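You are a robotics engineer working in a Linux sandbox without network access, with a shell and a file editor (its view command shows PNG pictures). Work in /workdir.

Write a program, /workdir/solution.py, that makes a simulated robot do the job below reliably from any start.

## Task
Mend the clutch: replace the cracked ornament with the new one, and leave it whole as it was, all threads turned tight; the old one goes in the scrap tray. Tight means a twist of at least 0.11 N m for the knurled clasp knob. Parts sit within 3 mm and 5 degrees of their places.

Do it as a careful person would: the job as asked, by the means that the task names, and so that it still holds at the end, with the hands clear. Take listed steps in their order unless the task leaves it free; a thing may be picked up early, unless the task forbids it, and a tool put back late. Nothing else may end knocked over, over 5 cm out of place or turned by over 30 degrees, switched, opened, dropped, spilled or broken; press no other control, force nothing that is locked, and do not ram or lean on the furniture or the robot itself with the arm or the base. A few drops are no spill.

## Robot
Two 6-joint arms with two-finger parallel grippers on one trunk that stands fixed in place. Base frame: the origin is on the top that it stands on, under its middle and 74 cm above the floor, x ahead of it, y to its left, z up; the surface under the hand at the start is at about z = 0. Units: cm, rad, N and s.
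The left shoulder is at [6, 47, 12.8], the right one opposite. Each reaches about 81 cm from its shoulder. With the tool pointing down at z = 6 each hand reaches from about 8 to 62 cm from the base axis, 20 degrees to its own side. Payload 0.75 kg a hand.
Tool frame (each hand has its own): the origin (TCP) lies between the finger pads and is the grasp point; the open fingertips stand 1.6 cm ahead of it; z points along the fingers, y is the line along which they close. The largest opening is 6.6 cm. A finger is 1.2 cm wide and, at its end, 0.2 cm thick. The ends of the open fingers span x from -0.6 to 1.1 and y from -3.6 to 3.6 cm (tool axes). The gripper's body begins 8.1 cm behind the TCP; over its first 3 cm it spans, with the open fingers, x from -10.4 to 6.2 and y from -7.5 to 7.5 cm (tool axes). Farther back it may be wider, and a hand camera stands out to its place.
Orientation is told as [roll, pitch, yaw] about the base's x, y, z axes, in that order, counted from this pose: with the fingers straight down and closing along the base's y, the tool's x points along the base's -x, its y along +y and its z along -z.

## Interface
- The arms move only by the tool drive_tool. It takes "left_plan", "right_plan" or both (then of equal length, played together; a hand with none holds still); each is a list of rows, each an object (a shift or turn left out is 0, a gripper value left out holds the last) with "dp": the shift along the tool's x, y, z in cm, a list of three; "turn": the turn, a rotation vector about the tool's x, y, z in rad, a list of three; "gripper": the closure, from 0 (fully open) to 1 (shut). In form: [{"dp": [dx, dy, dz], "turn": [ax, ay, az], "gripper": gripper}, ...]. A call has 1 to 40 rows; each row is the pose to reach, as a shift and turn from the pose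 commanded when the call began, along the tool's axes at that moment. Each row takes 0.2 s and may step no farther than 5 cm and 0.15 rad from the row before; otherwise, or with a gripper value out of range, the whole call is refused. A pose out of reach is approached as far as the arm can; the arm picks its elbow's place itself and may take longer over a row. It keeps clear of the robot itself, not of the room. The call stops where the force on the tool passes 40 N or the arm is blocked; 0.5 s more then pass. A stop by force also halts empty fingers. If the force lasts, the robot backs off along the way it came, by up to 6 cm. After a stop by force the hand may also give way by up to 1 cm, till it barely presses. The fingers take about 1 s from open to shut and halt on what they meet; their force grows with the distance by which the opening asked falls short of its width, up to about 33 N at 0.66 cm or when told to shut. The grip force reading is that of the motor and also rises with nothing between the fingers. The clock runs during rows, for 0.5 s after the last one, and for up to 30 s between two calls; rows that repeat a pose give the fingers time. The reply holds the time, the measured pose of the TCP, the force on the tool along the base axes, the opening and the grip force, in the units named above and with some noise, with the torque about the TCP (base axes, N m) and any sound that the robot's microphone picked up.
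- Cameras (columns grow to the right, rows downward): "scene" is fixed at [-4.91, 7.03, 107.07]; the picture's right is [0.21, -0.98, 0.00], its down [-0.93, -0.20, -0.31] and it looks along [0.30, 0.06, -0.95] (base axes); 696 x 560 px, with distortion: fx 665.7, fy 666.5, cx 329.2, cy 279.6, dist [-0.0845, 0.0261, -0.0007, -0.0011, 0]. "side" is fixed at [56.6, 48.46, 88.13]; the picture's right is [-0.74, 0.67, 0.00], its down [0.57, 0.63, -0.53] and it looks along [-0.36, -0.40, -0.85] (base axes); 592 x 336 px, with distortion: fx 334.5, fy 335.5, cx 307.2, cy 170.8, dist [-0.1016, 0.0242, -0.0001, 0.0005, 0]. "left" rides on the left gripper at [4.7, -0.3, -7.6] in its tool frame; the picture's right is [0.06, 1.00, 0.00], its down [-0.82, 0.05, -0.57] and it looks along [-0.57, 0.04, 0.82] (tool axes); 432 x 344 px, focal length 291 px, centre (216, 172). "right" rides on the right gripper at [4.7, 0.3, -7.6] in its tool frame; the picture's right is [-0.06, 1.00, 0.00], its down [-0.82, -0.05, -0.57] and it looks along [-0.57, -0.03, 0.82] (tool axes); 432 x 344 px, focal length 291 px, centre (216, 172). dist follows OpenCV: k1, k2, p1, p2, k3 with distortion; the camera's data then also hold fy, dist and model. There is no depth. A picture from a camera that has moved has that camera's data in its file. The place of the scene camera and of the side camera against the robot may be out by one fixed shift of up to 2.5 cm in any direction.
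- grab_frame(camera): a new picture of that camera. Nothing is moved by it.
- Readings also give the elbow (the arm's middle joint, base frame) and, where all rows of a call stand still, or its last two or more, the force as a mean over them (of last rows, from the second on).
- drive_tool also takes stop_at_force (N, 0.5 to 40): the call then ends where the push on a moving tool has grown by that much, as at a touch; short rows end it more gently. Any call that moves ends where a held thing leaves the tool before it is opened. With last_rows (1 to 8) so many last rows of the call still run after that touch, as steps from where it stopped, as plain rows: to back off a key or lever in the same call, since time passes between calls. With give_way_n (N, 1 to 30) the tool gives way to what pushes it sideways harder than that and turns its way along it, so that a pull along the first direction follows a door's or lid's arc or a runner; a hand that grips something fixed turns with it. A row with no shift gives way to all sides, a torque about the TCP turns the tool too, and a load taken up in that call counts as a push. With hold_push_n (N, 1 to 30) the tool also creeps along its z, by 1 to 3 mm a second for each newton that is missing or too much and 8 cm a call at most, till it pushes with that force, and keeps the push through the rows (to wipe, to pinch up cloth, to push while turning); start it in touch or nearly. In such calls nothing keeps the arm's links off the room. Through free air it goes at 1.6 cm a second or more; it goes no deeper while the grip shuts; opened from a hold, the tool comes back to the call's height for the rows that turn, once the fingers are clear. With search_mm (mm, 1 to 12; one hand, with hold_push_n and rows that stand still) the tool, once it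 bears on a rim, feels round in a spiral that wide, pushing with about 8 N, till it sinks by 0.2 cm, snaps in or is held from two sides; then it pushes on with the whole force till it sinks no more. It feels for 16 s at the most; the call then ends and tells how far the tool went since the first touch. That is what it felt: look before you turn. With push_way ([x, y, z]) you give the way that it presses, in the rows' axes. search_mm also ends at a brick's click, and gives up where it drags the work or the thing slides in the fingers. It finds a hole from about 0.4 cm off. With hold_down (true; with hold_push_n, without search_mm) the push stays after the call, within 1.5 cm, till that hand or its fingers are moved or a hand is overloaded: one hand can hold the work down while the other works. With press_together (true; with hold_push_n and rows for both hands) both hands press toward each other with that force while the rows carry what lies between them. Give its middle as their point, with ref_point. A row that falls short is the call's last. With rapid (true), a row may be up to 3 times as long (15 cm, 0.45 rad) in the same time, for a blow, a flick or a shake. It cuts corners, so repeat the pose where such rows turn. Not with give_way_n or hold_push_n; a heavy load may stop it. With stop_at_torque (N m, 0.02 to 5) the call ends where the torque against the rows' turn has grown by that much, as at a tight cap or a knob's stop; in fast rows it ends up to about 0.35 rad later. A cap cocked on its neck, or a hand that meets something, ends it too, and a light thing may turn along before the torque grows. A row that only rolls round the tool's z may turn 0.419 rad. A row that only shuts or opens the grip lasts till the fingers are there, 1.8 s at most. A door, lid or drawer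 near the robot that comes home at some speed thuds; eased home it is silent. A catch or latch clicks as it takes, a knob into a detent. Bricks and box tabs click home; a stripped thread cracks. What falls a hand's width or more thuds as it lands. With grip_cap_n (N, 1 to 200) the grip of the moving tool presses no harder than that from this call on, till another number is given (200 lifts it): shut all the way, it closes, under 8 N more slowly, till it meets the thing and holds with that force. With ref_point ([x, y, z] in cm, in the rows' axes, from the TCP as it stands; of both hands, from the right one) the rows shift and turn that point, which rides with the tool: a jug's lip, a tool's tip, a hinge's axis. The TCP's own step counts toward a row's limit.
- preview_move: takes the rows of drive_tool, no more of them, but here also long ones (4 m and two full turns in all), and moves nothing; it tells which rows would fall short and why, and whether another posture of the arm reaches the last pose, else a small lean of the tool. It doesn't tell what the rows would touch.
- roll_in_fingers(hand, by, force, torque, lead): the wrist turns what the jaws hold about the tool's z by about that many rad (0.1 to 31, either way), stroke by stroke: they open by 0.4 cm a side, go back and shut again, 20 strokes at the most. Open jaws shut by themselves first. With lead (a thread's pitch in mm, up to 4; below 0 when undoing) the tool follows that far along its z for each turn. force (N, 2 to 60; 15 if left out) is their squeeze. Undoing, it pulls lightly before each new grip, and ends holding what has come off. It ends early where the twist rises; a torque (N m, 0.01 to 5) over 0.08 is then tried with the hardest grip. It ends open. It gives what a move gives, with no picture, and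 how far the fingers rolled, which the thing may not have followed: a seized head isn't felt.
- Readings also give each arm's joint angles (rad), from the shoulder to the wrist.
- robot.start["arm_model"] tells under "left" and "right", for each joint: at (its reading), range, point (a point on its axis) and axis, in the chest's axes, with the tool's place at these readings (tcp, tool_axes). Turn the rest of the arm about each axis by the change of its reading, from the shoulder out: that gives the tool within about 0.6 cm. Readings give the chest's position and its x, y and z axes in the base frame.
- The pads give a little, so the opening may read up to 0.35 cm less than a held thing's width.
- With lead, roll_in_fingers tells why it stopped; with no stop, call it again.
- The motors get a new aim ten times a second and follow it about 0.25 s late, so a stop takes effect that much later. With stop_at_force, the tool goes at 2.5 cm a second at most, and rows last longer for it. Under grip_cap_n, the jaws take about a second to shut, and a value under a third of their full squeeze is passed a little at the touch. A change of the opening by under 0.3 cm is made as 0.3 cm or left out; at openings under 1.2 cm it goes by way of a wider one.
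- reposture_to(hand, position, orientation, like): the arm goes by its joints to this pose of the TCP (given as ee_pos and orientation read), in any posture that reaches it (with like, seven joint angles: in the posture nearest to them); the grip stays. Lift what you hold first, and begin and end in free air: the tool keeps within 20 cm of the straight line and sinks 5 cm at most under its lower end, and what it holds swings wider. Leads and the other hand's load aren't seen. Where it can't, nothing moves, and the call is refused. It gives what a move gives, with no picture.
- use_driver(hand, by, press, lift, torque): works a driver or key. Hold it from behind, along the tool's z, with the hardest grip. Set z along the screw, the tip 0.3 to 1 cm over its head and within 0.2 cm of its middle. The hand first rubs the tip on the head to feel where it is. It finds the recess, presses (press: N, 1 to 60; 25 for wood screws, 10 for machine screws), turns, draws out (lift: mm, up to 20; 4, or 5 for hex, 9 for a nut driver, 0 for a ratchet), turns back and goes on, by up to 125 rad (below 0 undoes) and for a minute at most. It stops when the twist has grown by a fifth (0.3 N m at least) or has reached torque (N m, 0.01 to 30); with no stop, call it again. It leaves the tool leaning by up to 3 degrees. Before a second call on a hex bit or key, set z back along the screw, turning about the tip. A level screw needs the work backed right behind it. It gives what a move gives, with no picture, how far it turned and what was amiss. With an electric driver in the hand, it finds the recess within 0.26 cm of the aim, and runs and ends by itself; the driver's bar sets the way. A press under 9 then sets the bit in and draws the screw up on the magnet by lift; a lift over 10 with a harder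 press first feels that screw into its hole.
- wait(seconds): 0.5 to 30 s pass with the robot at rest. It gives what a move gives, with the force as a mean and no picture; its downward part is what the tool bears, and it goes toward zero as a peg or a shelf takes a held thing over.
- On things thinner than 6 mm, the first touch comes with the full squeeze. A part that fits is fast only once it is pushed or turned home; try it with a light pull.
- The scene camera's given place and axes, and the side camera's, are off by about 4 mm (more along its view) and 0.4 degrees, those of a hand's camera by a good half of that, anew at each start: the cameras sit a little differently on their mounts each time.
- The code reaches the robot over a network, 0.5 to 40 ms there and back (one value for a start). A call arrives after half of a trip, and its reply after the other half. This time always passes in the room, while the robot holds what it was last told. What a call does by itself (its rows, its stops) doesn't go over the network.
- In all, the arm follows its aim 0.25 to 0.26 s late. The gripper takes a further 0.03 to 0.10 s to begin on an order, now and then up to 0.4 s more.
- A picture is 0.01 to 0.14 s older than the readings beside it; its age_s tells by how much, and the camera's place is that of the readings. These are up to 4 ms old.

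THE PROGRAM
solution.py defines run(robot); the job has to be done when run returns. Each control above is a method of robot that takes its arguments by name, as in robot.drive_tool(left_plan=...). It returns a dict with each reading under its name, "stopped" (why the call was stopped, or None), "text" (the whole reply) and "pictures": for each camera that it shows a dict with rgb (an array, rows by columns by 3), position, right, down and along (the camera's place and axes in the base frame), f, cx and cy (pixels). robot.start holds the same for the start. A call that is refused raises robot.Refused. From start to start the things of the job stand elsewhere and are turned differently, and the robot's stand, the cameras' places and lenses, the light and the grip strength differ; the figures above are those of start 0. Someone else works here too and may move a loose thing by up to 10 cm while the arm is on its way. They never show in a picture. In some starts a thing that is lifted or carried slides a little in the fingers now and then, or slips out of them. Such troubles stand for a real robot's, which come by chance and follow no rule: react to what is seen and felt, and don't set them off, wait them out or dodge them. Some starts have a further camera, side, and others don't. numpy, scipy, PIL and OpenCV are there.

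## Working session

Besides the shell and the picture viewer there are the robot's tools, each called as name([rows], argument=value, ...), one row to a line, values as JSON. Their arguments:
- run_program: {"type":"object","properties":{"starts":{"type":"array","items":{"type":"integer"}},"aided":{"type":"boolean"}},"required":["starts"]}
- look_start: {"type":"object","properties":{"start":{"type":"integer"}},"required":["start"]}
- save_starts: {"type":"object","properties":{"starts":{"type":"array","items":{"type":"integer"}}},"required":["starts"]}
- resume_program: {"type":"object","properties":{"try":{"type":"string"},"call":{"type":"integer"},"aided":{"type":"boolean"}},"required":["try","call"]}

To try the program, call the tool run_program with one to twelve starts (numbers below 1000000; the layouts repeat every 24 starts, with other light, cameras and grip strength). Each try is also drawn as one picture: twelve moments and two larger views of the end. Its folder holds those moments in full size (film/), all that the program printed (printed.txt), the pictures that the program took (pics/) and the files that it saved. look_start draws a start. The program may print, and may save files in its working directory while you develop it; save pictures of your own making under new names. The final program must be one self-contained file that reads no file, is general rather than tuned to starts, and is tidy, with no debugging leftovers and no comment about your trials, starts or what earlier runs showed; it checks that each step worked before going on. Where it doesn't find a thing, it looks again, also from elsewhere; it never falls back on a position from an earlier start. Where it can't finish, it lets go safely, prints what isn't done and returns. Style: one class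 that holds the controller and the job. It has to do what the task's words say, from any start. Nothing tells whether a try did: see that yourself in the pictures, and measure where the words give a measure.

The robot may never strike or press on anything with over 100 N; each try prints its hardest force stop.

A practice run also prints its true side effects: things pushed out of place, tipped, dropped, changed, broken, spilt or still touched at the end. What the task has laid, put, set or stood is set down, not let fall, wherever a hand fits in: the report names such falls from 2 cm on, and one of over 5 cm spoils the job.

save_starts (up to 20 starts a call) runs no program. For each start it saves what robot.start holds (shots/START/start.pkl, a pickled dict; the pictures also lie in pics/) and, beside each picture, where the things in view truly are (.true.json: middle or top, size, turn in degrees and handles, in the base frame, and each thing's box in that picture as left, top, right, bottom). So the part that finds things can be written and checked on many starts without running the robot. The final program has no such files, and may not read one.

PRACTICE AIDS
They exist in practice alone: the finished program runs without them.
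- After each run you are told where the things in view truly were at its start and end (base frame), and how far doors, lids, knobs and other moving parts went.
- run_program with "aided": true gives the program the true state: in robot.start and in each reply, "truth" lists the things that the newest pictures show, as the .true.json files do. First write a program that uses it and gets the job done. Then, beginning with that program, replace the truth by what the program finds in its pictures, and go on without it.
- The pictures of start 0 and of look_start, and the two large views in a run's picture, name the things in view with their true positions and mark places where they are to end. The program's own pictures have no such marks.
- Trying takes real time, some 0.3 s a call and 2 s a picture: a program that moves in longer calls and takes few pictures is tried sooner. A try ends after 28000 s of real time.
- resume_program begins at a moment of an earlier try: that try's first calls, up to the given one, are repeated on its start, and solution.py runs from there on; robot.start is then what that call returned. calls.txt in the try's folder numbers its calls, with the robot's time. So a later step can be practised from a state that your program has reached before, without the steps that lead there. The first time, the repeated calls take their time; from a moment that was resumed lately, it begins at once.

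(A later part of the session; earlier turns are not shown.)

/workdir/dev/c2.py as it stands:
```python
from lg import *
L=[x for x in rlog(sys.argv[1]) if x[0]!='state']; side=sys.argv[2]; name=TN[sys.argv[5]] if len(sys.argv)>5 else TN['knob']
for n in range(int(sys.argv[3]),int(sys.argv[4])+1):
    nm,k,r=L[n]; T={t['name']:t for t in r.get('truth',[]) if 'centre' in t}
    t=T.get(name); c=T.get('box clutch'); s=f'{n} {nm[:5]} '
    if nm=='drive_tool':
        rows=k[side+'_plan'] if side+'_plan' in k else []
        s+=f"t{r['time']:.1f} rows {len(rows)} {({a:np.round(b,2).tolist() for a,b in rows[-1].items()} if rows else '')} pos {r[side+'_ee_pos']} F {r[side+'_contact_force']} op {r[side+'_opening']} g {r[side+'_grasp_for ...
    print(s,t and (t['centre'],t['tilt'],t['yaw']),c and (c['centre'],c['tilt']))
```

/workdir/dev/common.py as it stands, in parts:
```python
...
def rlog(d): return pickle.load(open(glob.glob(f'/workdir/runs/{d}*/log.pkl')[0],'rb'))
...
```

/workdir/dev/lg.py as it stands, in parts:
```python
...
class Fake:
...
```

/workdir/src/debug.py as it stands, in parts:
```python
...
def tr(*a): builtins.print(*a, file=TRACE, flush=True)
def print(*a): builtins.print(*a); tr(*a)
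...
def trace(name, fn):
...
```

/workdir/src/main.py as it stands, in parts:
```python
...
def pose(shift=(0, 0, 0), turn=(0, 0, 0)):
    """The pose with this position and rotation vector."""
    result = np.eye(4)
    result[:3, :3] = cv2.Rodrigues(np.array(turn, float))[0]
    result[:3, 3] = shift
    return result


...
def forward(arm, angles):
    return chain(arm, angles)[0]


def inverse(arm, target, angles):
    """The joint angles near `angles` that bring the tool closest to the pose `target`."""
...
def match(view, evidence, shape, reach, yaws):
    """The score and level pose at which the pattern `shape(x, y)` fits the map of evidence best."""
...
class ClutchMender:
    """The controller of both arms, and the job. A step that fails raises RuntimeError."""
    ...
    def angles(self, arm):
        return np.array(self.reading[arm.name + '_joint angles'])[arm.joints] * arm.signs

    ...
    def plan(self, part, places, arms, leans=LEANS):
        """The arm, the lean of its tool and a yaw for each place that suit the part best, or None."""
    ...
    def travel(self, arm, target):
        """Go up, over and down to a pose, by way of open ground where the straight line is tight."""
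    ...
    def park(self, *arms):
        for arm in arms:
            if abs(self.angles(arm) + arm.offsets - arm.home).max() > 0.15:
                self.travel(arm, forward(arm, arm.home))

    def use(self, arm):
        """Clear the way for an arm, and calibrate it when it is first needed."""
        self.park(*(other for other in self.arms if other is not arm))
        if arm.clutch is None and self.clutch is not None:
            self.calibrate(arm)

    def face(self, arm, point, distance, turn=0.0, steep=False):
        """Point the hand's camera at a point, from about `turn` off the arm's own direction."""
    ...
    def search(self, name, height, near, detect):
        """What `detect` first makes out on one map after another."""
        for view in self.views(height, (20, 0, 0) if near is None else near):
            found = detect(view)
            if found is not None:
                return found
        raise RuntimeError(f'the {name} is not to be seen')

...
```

run_program(starts=[44,47,53,54,55,56,57,58,59,60,61,62], aided=true)

```text
start 44: the program ran to its end; ended at 466 s after 383 calls; force stops 0; side effects: none; picture: runs/028_start44/film.png
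truly, at the start (base frame, cm): ornament middle [27.2, -21.2, 1.0], turned -13.0 degrees; knurled clasp knob middle [24.0, 5.0, 15.1], turned -90.0 degrees; cracked ornament middle [24.0, 5.0, 13.1], turned -90.0 degrees; scrap tray top [40.6, 32.2, 0.4], turned -59.0 degrees; box clutch middle [24.0, 5.0, 8.0], turned -90.0 degrees; scrap tray middle [40.6, 32.2, 1.3], turned -59.0 degrees; leaflet middle [64.1, 8.9, 13.3], turned -95.0 degrees
truly, at the end (base frame, cm): ornament middle [24.0, 5.1, 13.1], turned -61.0 degrees; knurled clasp knob middle [24.0, 5.1, 15.1], turned 66.0 degrees; cracked ornament middle [41.7, 32.1, 1.4], turned -115.0 degrees; scrap tray top [40.6, 32.2, 0.4], turned -59.0 degrees; scrap tray middle [40.6, 32.2, 1.3], turned -59.0 degrees; box clutch middle [24.0, 5.1, 8.0], turned -91.0 degrees; repair ticket middle [60.4, -28.0, 3.1], turned -90.0 degrees
Could not screw the knob on tight: the knob is not where it was.
      [356-376 t457] tighten(left) -> 0.22
The clutch is mended.
real 485 cpu 25 sim 466.3

start 47: the program ran to its end; ended at 466 s after 387 calls; force stops 0; side effects: none; picture: runs/028_start47/film.png
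truly, at the start (base frame, cm): ornament middle [40.5, -1.1, 1.0], turned -132.0 degrees; knurled clasp knob middle [29.0, 0.0, 15.1], turned -90.0 degrees; cracked ornament middle [29.0, 0.0, 13.1], turned -90.0 degrees; scrap tray top [31.4, 30.8, 0.4], turned -72.0 degrees; box clutch middle [29.0, 0.0, 8.0], turned -90.0 degrees; scrap tray middle [31.4, 30.8, 1.3], turned -72.0 degrees; leaflet middle [65.1, 11.2, 13.3], turned -100.0 degrees
truly, at the end (base frame, cm): ornament middle [29.0, -0.1, 13.1], turned 179.0 degrees; knurled clasp knob middle [29.0, 0.0, 15.1], turned -42.0 degrees; cracked ornament middle [32.9, 31.0, 1.4], turned -126.0 degrees; scrap tray top [31.4, 30.8, 0.4], turned -72.0 degrees; scrap tray middle [31.4, 30.8, 1.3], turned -72.0 degrees
      [365-379 t455] tighten(right) -> 0.24
The clutch is mended.
real 458 cpu 23 sim 466.4

start 53: the program ran to its end; ended at 502 s after 427 calls; force stops 0; side effects: none; picture: runs/028_start53/film.png
truly, at the start (base frame, cm): ornament middle [27.6, -13.5, 1.0], turned -17.0 degrees; knurled clasp knob middle [24.0, 5.0, 15.1], turned -90.0 degrees; cracked ornament middle [24.0, 5.0, 13.1], turned -90.0 degrees; scrap tray top [23.8, 33.3, 0.4], turned -110.0 degrees; box clutch middle [24.0, 5.0, 8.0], turned -90.0 degrees; scrap tray middle [23.8, 33.3, 1.3], turned -110.0 degrees; leaflet middle [63.5, 8.8, 13.3], turned -97.0 degrees
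truly, at the end (base frame, cm): ornament middle [24.0, 5.0, 13.1], turned 60.0 degrees; knurled clasp knob middle [24.0, 5.1, 15.1], turned 64.0 degrees; cracked ornament middle [24.2, 32.7, 1.4], turned -131.0 degrees; scrap tray top [23.8, 33.3, 0.4], turned -110.0 degrees; scrap tray middle [23.8, 33.3, 1.3], turned -110.0 degrees
      [378-394 t470] tighten(left) -> 0.12
      [403-420 t492] tighten(left) -> 0.21
The clutch is mended.
real 502 cpu 21 sim 502.2

start 54: the program ran to its end; ended at 477 s after 395 calls; force stops 0; side effects: none; picture: runs/028_start54/film.png
truly, at the start (base frame, cm): ornament middle [16.6, -20.5, 1.0], turned 36.0 degrees; knurled clasp knob middle [24.0, 0.0, 15.1], turned -90.0 degrees; cracked ornament middle [24.0, 0.0, 13.1], turned -90.0 degrees; scrap tray top [17.6, 25.8, 0.4], turned -79.0 degrees; box clutch middle [24.0, 0.0, 8.0], turned -90.0 degrees; scrap tray middle [17.6, 25.8, 1.3], turned -79.0 degrees; leaflet middle [67.1, 0.7, 13.3], turned -93.0 degrees
truly, at the end (base frame, cm): ornament middle [24.0, 0.0, 13.1], turned -29.0 degrees; knurled clasp knob middle [24.0, 0.0, 15.1], turned -91.0 degrees; cracked ornament middle [19.4, 24.9, 1.4], turned -133.0 degrees; scrap tray top [17.6, 25.8, 0.4], turned -79.0 degrees; scrap tray middle [17.6, 25.8, 1.3], turned -79.0 degrees; repair ticket middle [60.4, -33.0, 3.1], turned -90.0 degrees
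      [373-388 t467] tighten(left) -> 0.23
The clutch is mended.
real 492 cpu 24 sim 477.5

start 55: the program ran to its end; ended at 469 s after 385 calls; force stops 0; side effects: none; picture: runs/028_start55/film.png
truly, at the start (base frame, cm): ornament middle [27.1, 11.7, 1.0], turned -75.0 degrees; knurled clasp knob middle [11.0, 10.0, 15.1], turned 90.0 degrees; cracked ornament middle [11.0, 10.0, 13.1], turned 90.0 degrees; scrap tray top [19.7, -13.3, 0.4], turned 90.0 degrees; box clutch middle [11.0, 10.0, 8.0], turned 90.0 degrees
truly, at the end (base frame, cm): ornament middle [11.1, 10.0, 13.1], turned -5.0 degrees; knurled clasp knob middle [11.0, 10.0, 15.1], turned -19.0 degrees; cracked ornament middle [19.9, -13.0, 1.4], turned 10.0 degrees; scrap tray top [19.7, -13.3, 0.4], turned 90.0 degrees; scrap tray middle [19.7, -13.3, 1.3], turned 90.0 degrees; box clutch middle [11.0, 10.0, 8.0], turned 89.0 degrees
Could not take the knob off: the knob slipped out of the fingers.
      [364-378 t459] tighten(left) -> 0.24
The clutch is mended.
real 481 cpu 21 sim 469.3

start 56: the program ran to its end; ended at 476 s after 409 calls; force stops 0; side effects: none; picture: runs/028_start56/film.png
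truly, at the start (base frame, cm): ornament middle [20.5, -18.1, 1.0], turned 101.0 degrees; knurled clasp knob middle [29.0, -5.0, 15.1], turned -90.0 degrees; cracked ornament middle [29.0, -5.0, 13.1], turned -90.0 degrees; scrap tray top [40.9, 22.8, 0.4], turned -60.0 degrees; box clutch middle [29.0, -5.0, 8.0], turned -90.0 degrees; scrap tray middle [40.9, 22.8, 1.3], turned -60.0 degrees; leaflet middle [70.6, -9.5, 13.3], turned -87.0 degrees
truly, at the end (base frame, cm): ornament middle [29.0, -5.2, 13.1], turned 89.0 degrees; knurled clasp knob middle [29.0, -5.1, 15.1], turned -76.0 degrees; cracked ornament middle [41.0, 22.7, 1.4], turned -111.0 degrees; scrap tray top [40.4, 23.1, 0.4], turned -60.0 degrees; scrap tray middle [40.4, 23.1, 1.3], turned -60.0 degrees
      [382-401 t466] tighten(right) -> 0.22
The clutch is mended.
real 482 cpu 24 sim 476.4

start 57: the program ran to its end; ended at 474 s after 361 calls; force stops 1, the hardest at 40 N; side effects: none; picture: runs/028_start57/film.png
truly, at the start (base frame, cm): ornament middle [18.8, -4.8, 1.0], turned 50.0 degrees; knurled clasp knob middle [29.0, 0.0, 15.1], turned -90.0 degrees; cracked ornament middle [29.0, 0.0, 13.1], turned -90.0 degrees; scrap tray top [38.7, 32.8, 0.4], turned -83.0 degrees; box clutch middle [29.0, 0.0, 8.0], turned -90.0 degrees; scrap tray middle [38.7, 32.8, 1.3], turned -83.0 degrees; leaflet middle [68.6, 12.5, 13.3], turned -86.0 degrees
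truly, at the end (base frame, cm): ornament middle [29.0, 0.0, 13.1], turned -118.0 degrees; knurled clasp knob middle [29.0, -0.1, 15.1], turned 67.0 degrees; cracked ornament middle [39.1, 32.4, 1.4], turned -121.0 degrees; scrap tray top [38.7, 32.8, 0.4], turned -83.0 degrees; scrap tray middle [38.7, 32.8, 1.3], turned -83.0 degrees
      !! 271 drive_tool stopped in row 1 (left hand): the force on the tool passed its limit at 40 N (the readings are from after the stop); the commanded pose is now the measured one []
Could not screw the knob on tight: the knob slipped out of the fingers.
      [334-354 t463] tighten(left) -> 0.27
The clutch is mended.
real 468 cpu 24 sim 473.9

start 58: the program ran to its end; ended at 429 s after 358 calls; force stops 0; side effects: none; picture: runs/028_start58/film.png
truly, at the start (base frame, cm): ornament middle [43.3, 0.7, 1.0], turned -177.0 degrees; knurled clasp knob middle [29.0, 10.0, 15.1], turned -90.0 degrees; cracked ornament middle [29.0, 10.0, 13.1], turned -90.0 degrees; scrap tray top [24.4, 36.5, 0.4], turned -84.0 degrees; scrap tray middle [24.4, 36.5, 1.3], turned -84.0 degrees; box clutch middle [29.0, 10.0, 8.0], turned -90.0 degrees
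truly, at the end (base frame, cm): ornament middle [29.0, 10.0, 13.1], turned -121.0 degrees; knurled clasp knob middle [29.0, 9.9, 15.1], turned 51.0 degrees; cracked ornament middle [24.1, 36.0, 1.4], turned -114.0 degrees; scrap tray top [24.4, 36.5, 0.4], turned -84.0 degrees; scrap tray middle [24.4, 36.5, 1.3], turned -84.0 degrees; box clutch middle [29.0, 9.9, 8.0], turned -91.0 degrees
      [337-351 t419] tighten(left) -> 0.31
The clutch is mended.
real 441 cpu 20 sim 429.0

start 59: the program ran to its end; ended at 1003 s after 863 calls; force stops 0; side effects: none; picture: runs/028_start59/film.png
truly, at the start (base frame, cm): ornament middle [30.8, -15.4, 1.0], turned -24.0 degrees; knurled clasp knob middle [29.0, 10.0, 15.1], turned -90.0 degrees; cracked ornament middle [29.0, 10.0, 13.1], turned -90.0 degrees; scrap tray top [24.2, 35.5, 0.4], turned -68.0 degrees; box clutch middle [29.0, 10.0, 8.0], turned -90.0 degrees; scrap tray middle [24.2, 35.5, 1.3], turned -68.0 degrees; leaflet middle [61.0, 12.1, 13.3], turned -92.0 degrees
truly, at the end (base frame, cm): ornament middle [29.0, 10.0, 13.1], turned 27.0 degrees; knurled clasp knob middle [29.0, 9.9, 15.1], turned 146.0 degrees; cracked ornament middle [23.6, 34.7, 1.4], turned -114.0 degrees; scrap tray top [24.2, 35.5, 0.4], turned -68.0 degrees; scrap tray middle [24.2, 35.5, 1.3], turned -68.0 degrees; box clutch middle [29.0, 9.9, 8.0], turned -91.0 degrees
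      !! 244 drive_tool stopped in row 4 (left hand): the held thing left the tool; the commanded pose is now the measured one []
Could not screw the knob on tight: the knob slipped out of the fingers.
Could not screw the knob on tight: the knob does not go onto the stud.
      !! 447 drive_tool stopped in row 6 (left hand): the held thing left the tool; the commanded pose is now the measured one [('heard', 'thud')]
Could not screw the knob on tight: the knob slipped out of the fingers.
Could not screw the knob on tight: the knob does not go onto the stud.
      [841-856 t993] tighten(left) -> 0.23
The clutch is mended.
real 911 cpu 54 sim 1002.9

start 60: the program ran to its end; ended at 461 s after 370 calls; force stops 0; side effects: none; picture: runs/028_start60/film.png
truly, at the start (base frame, cm): ornament middle [15.7, -19.0, 1.0], turned 71.0 degrees; knurled clasp knob middle [29.0, 0.0, 15.1], turned -90.0 degrees; cracked ornament middle [29.0, 0.0, 13.1], turned -90.0 degrees; scrap tray top [21.6, 22.2, 0.4], turned -93.0 degrees; box clutch middle [29.0, 0.0, 8.0], turned -90.0 degrees; scrap tray middle [21.6, 22.2, 1.3], turned -93.0 degrees; leaflet middle [66.4, -2.2, 13.3], turned -92.0 degrees
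truly, at the end (base frame, cm): ornament middle [29.0, -0.1, 13.1], turned 4.0 degrees; knurled clasp knob middle [29.0, -0.1, 15.1], turned 60.0 degrees; cracked ornament middle [22.3, 21.6, 1.4], turned -161.0 degrees; scrap tray top [21.6, 22.2, 0.4], turned -93.0 degrees; scrap tray middle [21.6, 22.2, 1.3], turned -93.0 degrees
      [341-362 t450] tighten(right) -> 0.22
The clutch is mended.
real 455 cpu 23 sim 461.0

start 61: the program ran to its end; ended at 471 s after 389 calls; force stops 0; side effects: none; picture: runs/028_start61/film.png
truly, at the start (base frame, cm): ornament middle [6.4, -16.5, 1.0], turned -71.0 degrees; knurled clasp knob middle [24.0, -10.0, 15.1], turned -90.0 degrees; cracked ornament middle [24.0, -10.0, 13.1], turned -90.0 degrees; scrap tray top [39.6, 17.4, 0.4], turned -72.0 degrees; box clutch middle [24.0, -10.0, 8.0], turned -90.0 degrees; scrap tray middle [39.6, 17.4, 1.3], turned -72.0 degrees; thread spool middle [72.0, 46.0, 2.8], turned -90.0 degrees; ribbon reel middle [70.8, 35.0, 1.3], turned -40.0 degrees; leaflet middle [62.3, -1.1, 13.3], turned -92.0 degrees
truly, at the end (base frame, cm): ornament middle [24.0, -9.9, 13.1], turned -179.0 degrees; knurled clasp knob middle [24.0, -10.0, 15.1], turned -48.0 degrees; cracked ornament middle [40.2, 16.6, 1.4], turned -61.0 degrees; scrap tray top [39.5, 17.7, 0.4], turned -72.0 degrees; scrap tray middle [39.5, 17.7, 1.3], turned -72.0 degrees; box clutch middle [24.0, -10.0, 8.0], turned -90.0 degrees; repair ticket middle [60.4, -43.0, 3.1], turned -90.0 degrees
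      [368-382 t461] tighten(right) -> 0.23
The clutch is mended.
real 478 cpu 23 sim 470.6

start 62: the program ran to its end; ended at 486 s after 397 calls; force stops 0; side effects: none; picture: runs/028_start62/film.png
truly, at the start (base frame, cm): ornament middle [17.5, -3.0, 1.0], turned -149.0 degrees; knurled clasp knob middle [29.0, 0.0, 15.1], turned -90.0 degrees; cracked ornament middle [29.0, 0.0, 13.1], turned -90.0 degrees; scrap tray top [22.8, 34.3, 0.4], turned -97.0 degrees; box clutch middle [29.0, 0.0, 8.0], turned -90.0 degrees; scrap tray middle [22.8, 34.3, 1.3], turned -97.0 degrees; leaflet middle [64.4, 3.2, 13.3], turned -83.0 degrees
truly, at the end (base frame, cm): ornament middle [29.0, 0.0, 13.1], turned 65.0 degrees; knurled clasp knob middle [29.0, 0.0, 15.1], turned 47.0 degrees; cracked ornament middle [22.9, 34.1, 1.4], turned -174.0 degrees; scrap tray top [22.9, 34.6, 0.4], turned -96.0 degrees; scrap tray middle [22.9, 34.6, 1.3], turned -96.0 degrees
      [375-389 t475] tighten(left) -> 0.23
The clutch is mended.
real 471 cpu 23 sim 486.4
```

```bash
cd /workdir; cat > dev/tr.sh <<'EOF'
#!/bin/bash
# tr.sh RUN from to : trace lines whose first call number is within the range
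awk -v a=$2 -v b=$3 '{s=$0; sub(/^ */,"",s); if (match(s,/^\[[0-9]+-[0-9]+/)) {split(substr(s,2,RLENGTH-1),q,"-"); n=q[2]} if (n>=a && n<=b) print s}' /workdir/runs/$1/trace.txt | grep -v "plan(\|park(\|use(\|grip_pose\|watch_both\|travel(\|face(" | sed 's/ sd \[[^]]*\]//; s/ -> None//' | cut -c1-${4:-230}
EOF
chmod +x dev/tr.sh; dev/tr.sh 028_start57 235 300; cd dev; python3 c2.py 028_start57 left 262 274 | cut -c1-250
```

```text
[234-241 t297] spot(left,knob) -> True hits 70 share 0.88 rest [20.05 -0.41  1.18] axis [0. 0. 1.] TRUE [19.7, -0.6, 1.0] tilt 0
[233-241 t297] pick_up(left,knob,0) -> False
[243-250 t311] spot(left,knob) -> True hits 77 share 0.96 rest [20.09 -0.47  1.28] axis [-0. -0.  1.] TRUE [19.7, -0.6, 1.0] tilt 0
[252-253 t315] settle(left,T[19.99 -0.5   5.13]z[-0. -0.],0.30) miss [-0.    0.04  0.12] [-0.13 -0.28  0.32]
[254-254 t315] stays(left,knob) -> True hits 54 share 0.68 rest [20.33 -0.4   1.53] axis [-0. -0.  1.] TRUE [19.7, -0.6, 1.0] tilt 0
[255-256 t317] settle(left,T[20.23 -0.44  3.38]z[-0. -0.]) miss [-0.06 -0.07  0.09] [-0.13 -0.23  0.33]
[257-261 t320] slide(left,[ 0.1  -0.    0.85],T[20.33 -0.4   1.53]z[0. 0.],0,0.12,0.40) -> True
[262-262 t320] stays(left,knob) -> True hits 54 share 0.68 rest [20.37 -0.33  1.63] axis [-0. -0.  1.] TRUE [19.7, -0.6, 1.0] tilt 0
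[251-262 t320] reach_table(left,knob,T[19.99 -0.5   2.13]z[-0. -0.]) -> True
[263-263 t322] grasp(left,knob,T[20.37 -0.33  1.63]z[0. 0.]) TRUE [19.7, -0.6, 1.0] tilt 0 undone 42.1 tw -0.05 open 2.39 F [-1.7, 3.1, 2.1] M [-0.06, 0.0, -0.05]
[266-265 t323] watch_held(left,..) -> True hits 49 share 0.92 held T[-0.22  0.01  1.05]z[-0.3 -0.1] TRUE [19.5, -0.1, 2.4] tilt 2
[242-265 t323] pick_up(left,knob,0) -> True
[218-265 t323] fetch(knob,[29.15  0.23 15.35],[left],[0]) -> {arm=left lean=0 yaws=[-2.78,0.09]}
[271-270 t332] watch_held(left,..) -> True hits 53 share 1.00 held T[-0.16  0.01  0.98]z[-0.1 -0.1] rel [-0.16 -0.23  4.77] tilt 1.1 TRUE [-0.1 -0.2  4.6] tilt 1 yaw 94.0 cl [28.9, 0.1, 8.0] 0
[271-270 t332] watch_clutch(left,..,True) -> True hits 145 share 0.92 clutch T[29.14  0.21 12.24]z[0.3 0.1] rel [-0.16 -0.2   4.88] tilt 1.3 TRUE [-0.1 -0.2  4.6] tilt 1 yaw 94.0 cl [28.9, 0.1, 8.0] 0
!! 271 drive_tool stopped in row 1 (left hand): the force on the tool passed its limit at 40 N (the readings are from after the stop); the commanded pose is now the measured one []
[271-271 t333] settle(left,T[29.01  0.19 18.42]z[-0.1 -0.1]) -> RAISED miss [-0.49  0.03 -1.24] [-2.22  0.91  1.12]
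[266-271 t333] offer(left,0.09,0) -> RAISED
[266-271 t333] start_thread(left,0.09) -> RAISED
[218-271 t333] put_knob_on(False) -> RAISED
Could not screw the knob on tight: the knob slipped out of the fingers.
[272-275 t341] let_go()
[278-277 t345] watch_clutch(left,..,True) -> True hits 119 share 0.98 clutch T[29.18  0.09 12.37]z[ 0.5 -0.3]
[276-277 t345] height_on_stud(left,knob) -> 0.49 hits 119 share 0.98
[280-280 t348] watch_clutch(left) -> True hits 136 share 0.99 clutch T[29.16  0.06 12.36]z[0.4 0.1]
[281-283 t351] settle(left,T[29.29  0.08 17.91]z[0. 0.]) miss [-0.12  0.03 -0.05] [-0.27  0.14 -0.13]
[284-284 t351] watch_clutch(left) -> True hits 138 share 0.96 clutch T[29.1   0.03 12.4 ]z[0.2 0.2]
[285-289 t355] slide(left,[0.10,0,0.85],T[29.11  0.04 15.89]z[0.2 0.2],0) -> True
[278-289 t355] reach_stud(left,knob,0,0.49)
[292-291 t358] centre(left,[0.10,0,0.85],T[29.11  0.04 15.9 ]z[0.2 0.2],0.11)
[292-292 t358] grasp(left,knob,T[29.11  0.04 15.9 ]z[0.2 0.2]) rel [ 0.03 -0.01  3.65] tilt 0.1 TRUE [0.  0.  3.5] tilt 0 yaw 99.0 cl [28.9, -0.1, 8.0] 0 undone 39.3 tw -0.08 open 2.36 F [-1.7, 4.4, -0.5] M [-0.09, -0.09, -0.08]
[290-292 t358] regrip(left,2.60)
[293-293 t364] stroke(left,-2.60,0.40) -> True rel [0.21 0.02 3.55] tilt 0.7 TRUE [0.  0.  3.4] tilt 0 yaw 162.0 cl [29.0, -0.1, 8.0] 0 undone 34.1 tw 0.09 open 2.36 F [3.4, -7.4, -0.6] M [0.13, 0.08, 0.09]
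[296-297 t370] slide(left,[0.10,0,0.85],T[29.11  0.04 15.83]z[0.2 0.2],0,0.20) -> True
[298-297 t370] centre(left,[0.10,0,0.85],T[29.11  0.04 15.83]z[0.2 0.2],0.11)
[298-298 t371] grasp(left,knob,T[29.11  0.04 15.83]z[0.2 0.2]) rel [-0.11  0.11  3.43] tilt 0.4 TRUE [-0.1  0.   3.4] tilt 1 yaw 162.0 cl [28.9, -0.1, 8.0] 1 undone 34.1 tw -0.06 open 2.36 F [-1.4, 3.1, 0.4] M [-0.08, -0.11, -0.06
[294-298 t371] regrip(left,2.60)
[299-299 t375] stroke(left,-2.60,0.40) -> True rel [-0.02  0.07  3.31] tilt 0.3 TRUE [0.  0.  3.4] tilt 0 yaw -139.0 cl [28.9, 0.0, 8.0] 0 undone 28.9 tw 0.10 open 2.32 F [-1.0, 3.3, -0.3] M [-0.08, -0.01, 0.1]
262 grab_  ([19.7, -0.6, 1.0], 0, -70.0) ([28.9, 0.1, 8.0], 0)
263 drive t321.7 rows 1 {'gripper': 1.0} pos [20.04, -0.3, 2.03] F [-1.7, 3.1, 2.1] op 2.39 g 32.8 j6 -1.482 ([19.7, -0.6, 1.0], 0, -70.0) ([28.9, 0.1, 8.0], 0)
264 drive t323.1 rows 4 {'dp': [-0.05, -0.02, -2.99], 'turn': [0.0, -0.0, 0.0]} pos [19.87, 0.13, 3.46] F [0.0, -0.5, -4.9] op 2.39 g 33.3 j6 -1.478 ([19.5, -0.1, 2.4], 2, -70.0) ([28.9, 0.1, 8.0], 0)
265 grab_  ([19.5, -0.1, 2.4], 2, -70.0) ([28.9, 0.1, 8.0], 0)
266 drive t325.2 rows 7 {'dp': [0.28, -0.52, -15.11], 'turn': [0.04, 0.0, 0.0]} pos [19.86, -0.02, 19.38] F [-2.4, 6.9, -4.1] op 2.39 g 33.1 j6 -1.48 ([19.6, 0.0, 18.3], 3, -70.0) ([28.9, 0.1, 8.0], 0)
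267 drive t329.9 rows 21 {'dp': [7.06, 2.82, -0.24], 'turn': [-0.02, -0.05, -2.5]} pos [27.39, -0.02, 19.92] F [-4.5, 8.2, -3.6] op 2.39 g 32.7 j6 0.862 ([27.6, -0.1, 18.8], 1, 72.0) ([28.9, 0.1, 8.0], 0)
268 drive t331.2 rows 4 {'dp': [-1.1, 0.3, -0.02], 'turn': [0.0, -0.0, -0.37]} pos [28.53, -0.01, 19.83] F [-6.3, 11.3, -5.1] op 2.39 g 32.7 j6 1.218 ([28.7, 0.0, 18.7], 1, 94.0) ([28.9, 0.1, 8.0], 0)
269 drive t331.9 rows 1 {'dp': [-0.01, 0.01, 1.35], 'turn': [0.0, 0.0, -0.0]} pos [28.61, -0.18, 17.78] F [4.7, -11.8, 2.4] op 2.39 g 33.1 j6 1.218 ([28.8, -0.1, 16.7], 1, 94.0) ([28.9, 0.1, 8.0], 0)
270 grab_  ([28.8, -0.1, 16.7], 1, 94.0) ([28.9, 0.1, 8.0], 0)
271 drive t333.2 rows 1 {'dp': [-0.08, -0.01, 0.67], 'turn': [0.0, 0.01, -0.0]} pos [28.29, 0.09, 16.88] F [-1.7, 4.4, 3.0] op 0.0 g 23.6 j6 1.222 ([29.8, -0.1, 15.7], 4, 99.0) ([29.3, -0.1, 8.2], 4)
272 drive t334.7 rows 1 {'gripper': 0.0} pos [28.47, -0.2, 16.86] F [1.6, -3.0, 2.6] op 6.57 g 0.0 j6 1.222 ([28.9, -0.1, 15.6], 0, 99.0) ([28.9, -0.1, 8.0], 0)
273 drive t335.8 rows 2 {'dp': [-0.18, -0.16, -3.08], 'turn': [0.01, 0.0, 0.01]} pos [28.61, -0.33, 20.11] F [-6.5, 10.6, -4.9] op 6.57 g 0.1 j6 1.22 ([28.9, -0.1, 15.6], 0, 99.0) ([28.9, -0.1, 8.0], 0)
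274 drive t339.9 rows 18 {'dp': [-3.32, 45.03, -6.69], 'turn': [0.04, -0.02, 0.07]} pos [28.44, 44.72, 26.86] F [3.9, -1.3, 2.3] op 6.57 g 0.2 j6 0.096 ([28.9, -0.1, 15.6], 0, 99.0) None
```

```bash
cd /workdir; python3 - <<'EOF'
import glob,re,numpy as np
Z=[]
for f in sorted(glob.glob('runs/02[4578]*/trace.txt')):
    L=open(f).read().split('\n')
    for i,l in enumerate(L[:-1]):
        if ' travel(' in l and 'watch_held' in L[i+1] and ' rel [' in L[i+1]:
            z=float(re.search(r' rel \[([^\]]*)\]',L[i+1]).group(1).split()[2]); Z.append((z,f[5:16]))
Z.sort(); print(len(Z),Z[:8],Z[-4:])
EOF
dev/tr.sh 028_start59 215 345 250 | grep -v "centre(\|watch_held"
```

```text
93 [(3.64, '027_start49'), (3.71, '024_start23'), (3.76, '027_start43'), (3.76, '028_start60'), (3.86, '024_start12'), (3.88, '024_start25'), (3.93, '027_start45'), (3.95, '027_start47')] [(6.7, '025_start18'), (6.7, '025_start31'), (6.86, '025_start32'), (7.11, '025_start28')]
[216-215 t255] watch_clutch(left,..,True) -> True hits 117 share 0.98 clutch T[27.03  9.24 12.43]z[ 0.2 -0.1]
[214-215 t255] height_on_stud(left,new ornament) -> 0.08 hits 15 share 0.59
[150-215 t255] fit_new_ornament(False)
[217-224 t265] spot(left,knob) -> True hits 64 share 0.80 rest [16.12  8.95  1.42] axis [0. 0. 1.] TRUE [18.0, 9.6, 1.0] tilt 0
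[226-227 t271] settle(left,T[16.02  8.92  5.27]z[-0. -0.],0.30) miss [ 0.21 -0.09  0.1 ] [-0.43 -0.05 -0.16]
[228-228 t271] stays(left,knob) -> True hits 62 share 0.78 rest [16.19  8.93  1.61] axis [ 0. -0.  1.] TRUE [18.0, 9.6, 1.0] tilt 0
[229-231 t273] settle(left,T[16.1   8.9   3.46]z[-0. -0.]) miss [-0.02  0.06 -0.11] [0.07 0.22 0.05]
[232-239 t279] slide(left,[ 0.1  -0.    0.85],T[16.19  8.93  1.61]z[0. 0.],0,0.12,0.40) -> True
[240-240 t279] stays(left,knob) -> True hits 43 share 0.54 rest [16.25  8.91  1.55] axis [-0. -0.  1.] TRUE [18.0, 9.6, 1.0] tilt 0
[225-240 t279] reach_table(left,knob,T[16.02  8.92  2.27]z[-0. -0.]) -> True
[241-241 t280] grasp(left,knob,T[16.25  8.91  1.55]z[0. 0.]) TRUE [17.9, 9.7, 1.0] tilt 0 undone 42.0 tw 0.03 open 2.29 F [-0.9, 1.6, 2.4] M [-0.04, -0.02, 0.03]
[216-243 t282] pick_up(left,knob,0) -> True
[216-243 t282] fetch(knob,[27.04  9.23 15.43],[left],[0]) -> {arm=left lean=0 yaws=[-2.51,-0.16]}
!! 244 drive_tool stopped in row 4 (left hand): the held thing left the tool; the commanded pose is now the measured one []
[244-244 t284] offer(left,-0.16,0) -> RAISED
[244-244 t284] start_thread(left,-0.16) -> RAISED
[216-244 t284] put_knob_on(False) -> RAISED
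Could not screw the knob on tight: the knob slipped out of the fingers.
[245-249 t293] let_go()
[252-251 t297] watch_clutch(left,..,True) -> True hits 128 share 0.95 clutch T[27.01  9.29 12.5 ]z[ 0.4 -0.2]
[254-253 t299] watch_clutch(left,..,True) -> True hits 156 share 0.96 clutch T[27.03  9.21 12.44]z[0.2 0.2]
[250-253 t299] height_on_stud(left,knob) hits 156 share 0.96
[254-255 t303] search(knob,1.00,[15.8   9.64  0.  ],..) -> [17.8   5.97  1.  ]
[254-255 t303] find(knob)
[257-263 t315] spot(left,knob) -> True hits 63 share 0.79 rest [17.47  6.13  1.92] axis [-0. -0.  1.] TRUE [19.4, 6.9, 1.0] tilt 170
[265-266 t321] settle(left,T[17.37  6.12  5.77]z[-0. -0.],0.30) miss [0.07 0.01 0.05] [-0.13  0.01  0.  ]
[267-267 t321] stays(left,knob) -> True hits 59 share 0.74 rest [17.57  6.15  1.93] axis [-0. -0.  1.] TRUE [19.4, 6.9, 1.0] tilt 170
[268-269 t322] settle(left,T[17.47  6.15  3.78]z[-0. -0.]) miss [ 0.06 -0.04  0.11] [-0.41  0.08 -0.11]
[270-272 t325] slide(left,[ 0.1  -0.    0.85],T[17.57  6.15  1.93]z[0. 0.],0,0.12,0.40) -> True
[273-273 t325] stays(left,knob) -> True hits 49 share 0.61 rest [17.68  6.19  1.92] axis [ 0. -0.  1.] TRUE [19.4, 6.9, 1.0] tilt 170
[264-273 t325] reach_table(left,knob,T[17.37  6.12  2.77]z[-0. -0.]) -> True
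[274-274 t326] grasp(left,knob,T[17.68  6.19  1.92]z[0. 0.]) TRUE [19.4, 7.0, 1.0] tilt 173 undone 42.0 tw 0.03 open 2.42 F [0.2, -1.4, 3.3] M [0.08, -0.02, 0.03]
[256-276 t327] pick_up(left,knob,0) -> True
[256-276 t327] fetch(knob,[27.04  9.23 15.44],[left],[0]) -> {arm=left lean=0 yaws=[-3.09,-0.16]}
[282-281 t336] watch_clutch(left,..,True) -> True hits 124 share 0.98 clutch T[27.   9.3 12.4]z[0.1 0.2] rel [-0.09 -0.16  5.63] tilt 0.6 TRUE [ 0.  -0.2  5. ] tilt 177 yaw -62.0 cl [28.9, 10.1, 8.0] 0
[282-286 t340] settle(left,T[27.11  9.3  18.5 ]z[-0.3 -0. ]) miss [ 0.07 -0.08  0.11] [ 0.35 -0.16 -0.01]
[288-287 t340] watch_clutch(left,..,False) -> True hits 128 share 0.98 clutch T[27.08  9.31 12.45]z[-0.   0.2] rel [ 0.   -0.07  5.25] tilt 0.3 TRUE [ 0.1 -0.1  4.7] tilt 176 yaw -62.0 cl [28.9, 10.1, 8.0] 0
[288-298 t348] slide(left,[ 0.1  -0.01  1.89],T[27.08  9.31 12.45]z[-0.   0.2],3.05) -> False rel [-0.08 -0.07  4.27] tilt 1.5 TRUE [0.1 0.  3.7] tilt 176 yaw -63.0 cl [28.9, 10.1, 8.0] 0
[300-299 t348] watch_clutch(left,..,False) -> True hits 162 share 0.97 clutch T[26.99  9.26 12.49]z[0.1 0.3] rel [0.01 0.   4.24] tilt 1.5 TRUE [0.1 0.  3.7] tilt 176 yaw -63.0 cl [28.9, 10.1, 8.0] 0
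[300-305 t353] slide(left,[0.1  0.   1.88],T[26.99  9.26 12.49]z[0.1 0.3],2.20,0.10,0.18) -> False rel [ 0.02 -0.    4.14] tilt 2.2 TRUE [ 0.3 -0.1  3.7] tilt 178 yaw -76.0 cl [28.9, 10.1, 8.0] 0
[307-306 t353] watch_clutch(left,..,True) -> True hits 158 share 0.95 clutch T[27.    9.29 12.46]z[0.3 0.1] rel [ 0.19 -0.05  4.2 ] tilt 2.3 TRUE [ 0.3 -0.1  3.7] tilt 178 yaw -76.0 cl [28.9, 10.1, 8.0] 0
[307-306 t353] caught(left) -> False
[307-311 t357] slide(left,[-0.09  0.02  1.86],T[27.    9.29 12.46]z[0.3 0.1],3.70,1.00,0.40) -> True rel [ 0.02 -0.01  4.82] tilt 1.3 TRUE [ 0.1 -0.1  4.4] tilt 178 yaw -76.0 cl [28.9, 10.1, 8.0] 0
[313-312 t357] watch_clutch(left,..,True) -> True hits 161 share 0.95 clutch T[27.01  9.35 12.39]z[0.4 0.1] rel [ 0.01 -0.07  4.89] tilt 1.4 TRUE [ 0.1 -0.1  4.4] tilt 178 yaw -76.0 cl [28.9, 10.1, 8.0] 0
[313-321 t364] settle(left,T[26.97  9.36 18.45]z[-0.4 -0. ]) miss [0.09 0.02 0.07] [ 0.11 -0.27 -0.11]
[323-322 t364] watch_clutch(left,..,False) -> True hits 147 share 0.97 clutch T[27.01  9.28 12.45]z[0.3 0.1] rel [0.15 0.08 5.22] tilt 0.2 TRUE [0.3 0.1 4.7] tilt 178 yaw -76.0 cl [28.9, 10.1, 8.0] 0
[323-334 t373] slide(left,[-0.09  0.01  1.86],T[27.01  9.28 12.45]z[0.3 0.1],3.05) -> False rel [0.04 0.   4.23] tilt 1.3 TRUE [0.1 0.  3.7] tilt 178 yaw -75.0 cl [28.9, 10.1, 8.0] 0
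[336-335 t373] watch_clutch(left,..,False) -> True hits 155 share 0.95 clutch T[27.05  9.31 12.47]z[0.3 0.1] rel [ 0.01 -0.02  4.22] tilt 1.3 TRUE [0.1 0.  3.7] tilt 178 yaw -75.0 cl [28.9, 10.1, 8.0] 0
[336-340 t376] slide(left,[-0.09  0.02  1.86],T[27.05  9.31 12.47]z[0.3 0.1],2.20,0.10,0.18) -> False rel [ 0.02 -0.04  4.18] tilt 2.2 TRUE [0.2 0.  3.7] tilt 178 yaw -75.0 cl [28.9, 10.1, 8.0] 0
[342-341 t376] watch_clutch(left,..,True) -> True hits 157 share 0.96 clutch T[27.06  9.3  12.43]z[0.3 0.2] rel [ 0.02 -0.02  4.22] tilt 2.1 TRUE [0.2 0.  3.7] tilt 178 yaw -75.0 cl [28.9, 10.1, 8.0] 0
[342-341 t376] caught(left) -> False
[342-345 t380] slide(left,[-0.09  0.01  1.85],T[27.06  9.3  12.43]z[0.3 0.2],3.70,1.00,0.40) -> True rel [0.04 0.03 4.75] tilt 1.3 TRUE [0.2 0.  4.2] tilt 179 yaw -74.0 cl [28.9, 10.1, 8.0] 0
```

```bash
cd /workdir/dev; cat > j1.py <<'EOF'
from lg import *
run,side,a,b=sys.argv[1],sys.argv[2],int(sys.argv[3]),int(sys.argv[4])
L=[x for x in rlog(run) if x[0]!='state']; job=ClutchMender(Fake(L[0][2])); arm=job.arms[side=='right']
cmd=arm.command.copy()
for n,(nm,k,r) in enumerate(L):
    if nm!='drive_tool': continue
    job.reading=r
    if side+'_plan' not in k: continue
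    F0=forward(arm,cmd)
    for row in k[side+'_plan']:
        cmd=inverse(arm,F0@pose(row.get('dp',(0,0,0)),row.get('turn',(0,0,0))),cmd)
    if r['stopped']: cmd=job.angles(arm)
    if a<=n<=b: print(n,len(k[side+'_plan']),'cmd',np.degrees(cmd).round(1),'lag',np.degrees(cmd-job.angles(arm)).round(2),'xyz lag',(forward(arm,cmd)-forward(arm,job.angles(arm)))[:3,3].round(2),'z %.2f'%r[side+'_ee_pos'][2])
EOF
python3 j1.py 028_start57 left 251 271; echo; grep -n "rel \[.* 3.64\]" ../runs/027_start49/trace.txt | cut -c1-150
```

```text
251 8 cmd [ 74.2  32.6  76.8   0.8  70.6 -84.4] lag [-0.33 -1.34  0.05  0.93  0.15 -0.88] xyz lag [ 0.01 -0.12  1.13] z 3.81
252 1 cmd [ 74.2  32.6  76.8   0.8  70.6 -84.4] lag [-0.33 -1.34  0.05  0.93  0.15 -0.88] xyz lag [ 0.01 -0.12  1.13] z 3.82
253 1 cmd [ 73.5  31.4  76.7   1.2  71.  -84.9] lag [-0.21 -1.08 -0.16  0.65  0.25 -0.34] xyz lag [ 0.01 -0.14  1.02] z 4.93
255 2 cmd [ 73.2  32.7  78.1   1.2  68.3 -85.1] lag [-0.33  0.18  0.1   0.65  0.05 -0.51] xyz lag [ 0.04  0.11 -0.2 ] z 4.42
256 1 cmd [ 73.2  34.2  78.1   0.9  68.3 -84.8] lag [-0.32  0.26  0.14  0.41  0.07 -0.09] xyz lag [ 0.1   0.18 -0.29] z 3.17
257 1 cmd [ 73.1  34.5  78.4   0.9  67.8 -84.8] lag [-0.32  0.28  0.2   0.41 -0.01 -0.09] xyz lag [ 0.1   0.19 -0.33] z 2.92
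258 1 cmd [ 73.1  34.8  78.7   0.9  67.2 -84.8] lag [-0.19  0.3   0.18  0.41  0.02  0.02] xyz lag [-0.02  0.16 -0.35] z 2.46
259 1 cmd [ 73.2  34.8  78.7   0.9  67.2 -84.8] lag [-0.07  0.19  0.18  0.41  0.03  0.14] xyz lag [-0.11  0.12 -0.25] z 2.33
260 1 cmd [ 73.4  35.   78.8   0.9  66.8 -84.8] lag [ 0.11  0.21  0.35  0.41 -0.14  0.13] xyz lag [-0.27  0.11 -0.35] z 2.15
261 1 cmd [ 73.6  35.   78.8   0.9  66.9 -84.8] lag [ 0.3   0.21  0.23  0.41 -0.    0.14] xyz lag [-0.42  0.05 -0.29] z 2.13
263 1 cmd [ 73.6  35.   78.8   0.9  66.9 -84.8] lag [ 0.3  -0.01  0.23  0.41 -0.18  0.14] xyz lag [-0.39 -0.05 -0.1 ] z 2.03
264 4 cmd [ 73.6  32.8  76.6   0.9  71.3 -84.8] lag [ 0.3  -1.54 -0.38  0.52  0.07 -0.08] xyz lag [-0.29 -0.52  1.51] z 3.46
266 7 cmd [ 73.   30.2  51.7   1.  101.  -85.2] lag [-0.32 -0.75  0.02  0.36 -0.02 -0.37] xyz lag [0.12 0.13 0.64] z 19.38
267 21 cmd [ 65.   36.7  40.5   0.8 103.7  50. ] lag [-0.41 -0.5   0.71  0.31 -0.6   0.57] xyz lag [0.23 0.12 0.09] z 19.92
268 4 cmd [ 63.8  38.2  37.9   0.8 104.5  70.3] lag [-0.45 -0.1   0.07  0.41 -0.08  0.52] xyz lag [0.24 0.11 0.06] z 19.83
269 1 cmd [ 63.8  37.   42.6   0.8 101.   70.3] lag [-0.45 -1.26  0.7   0.42 -0.31  0.53] xyz lag [0.15 0.29 0.79] z 17.78
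271 1 cmd [ 64.4  37.9  44.4   0.6 100.3  70. ] lag [0. 0. 0. 0. 0. 0.] xyz lag [0. 0. 0.] z 16.88

159:        [208-207 t246] watch_held(right,..) -> True hits 16 share 0.72 held T[ 0.01 -0.01  0.88]z[ 0.3 -0.9] rel [-0.22  0.39  3.64] tilt 3.0 TRUE
```

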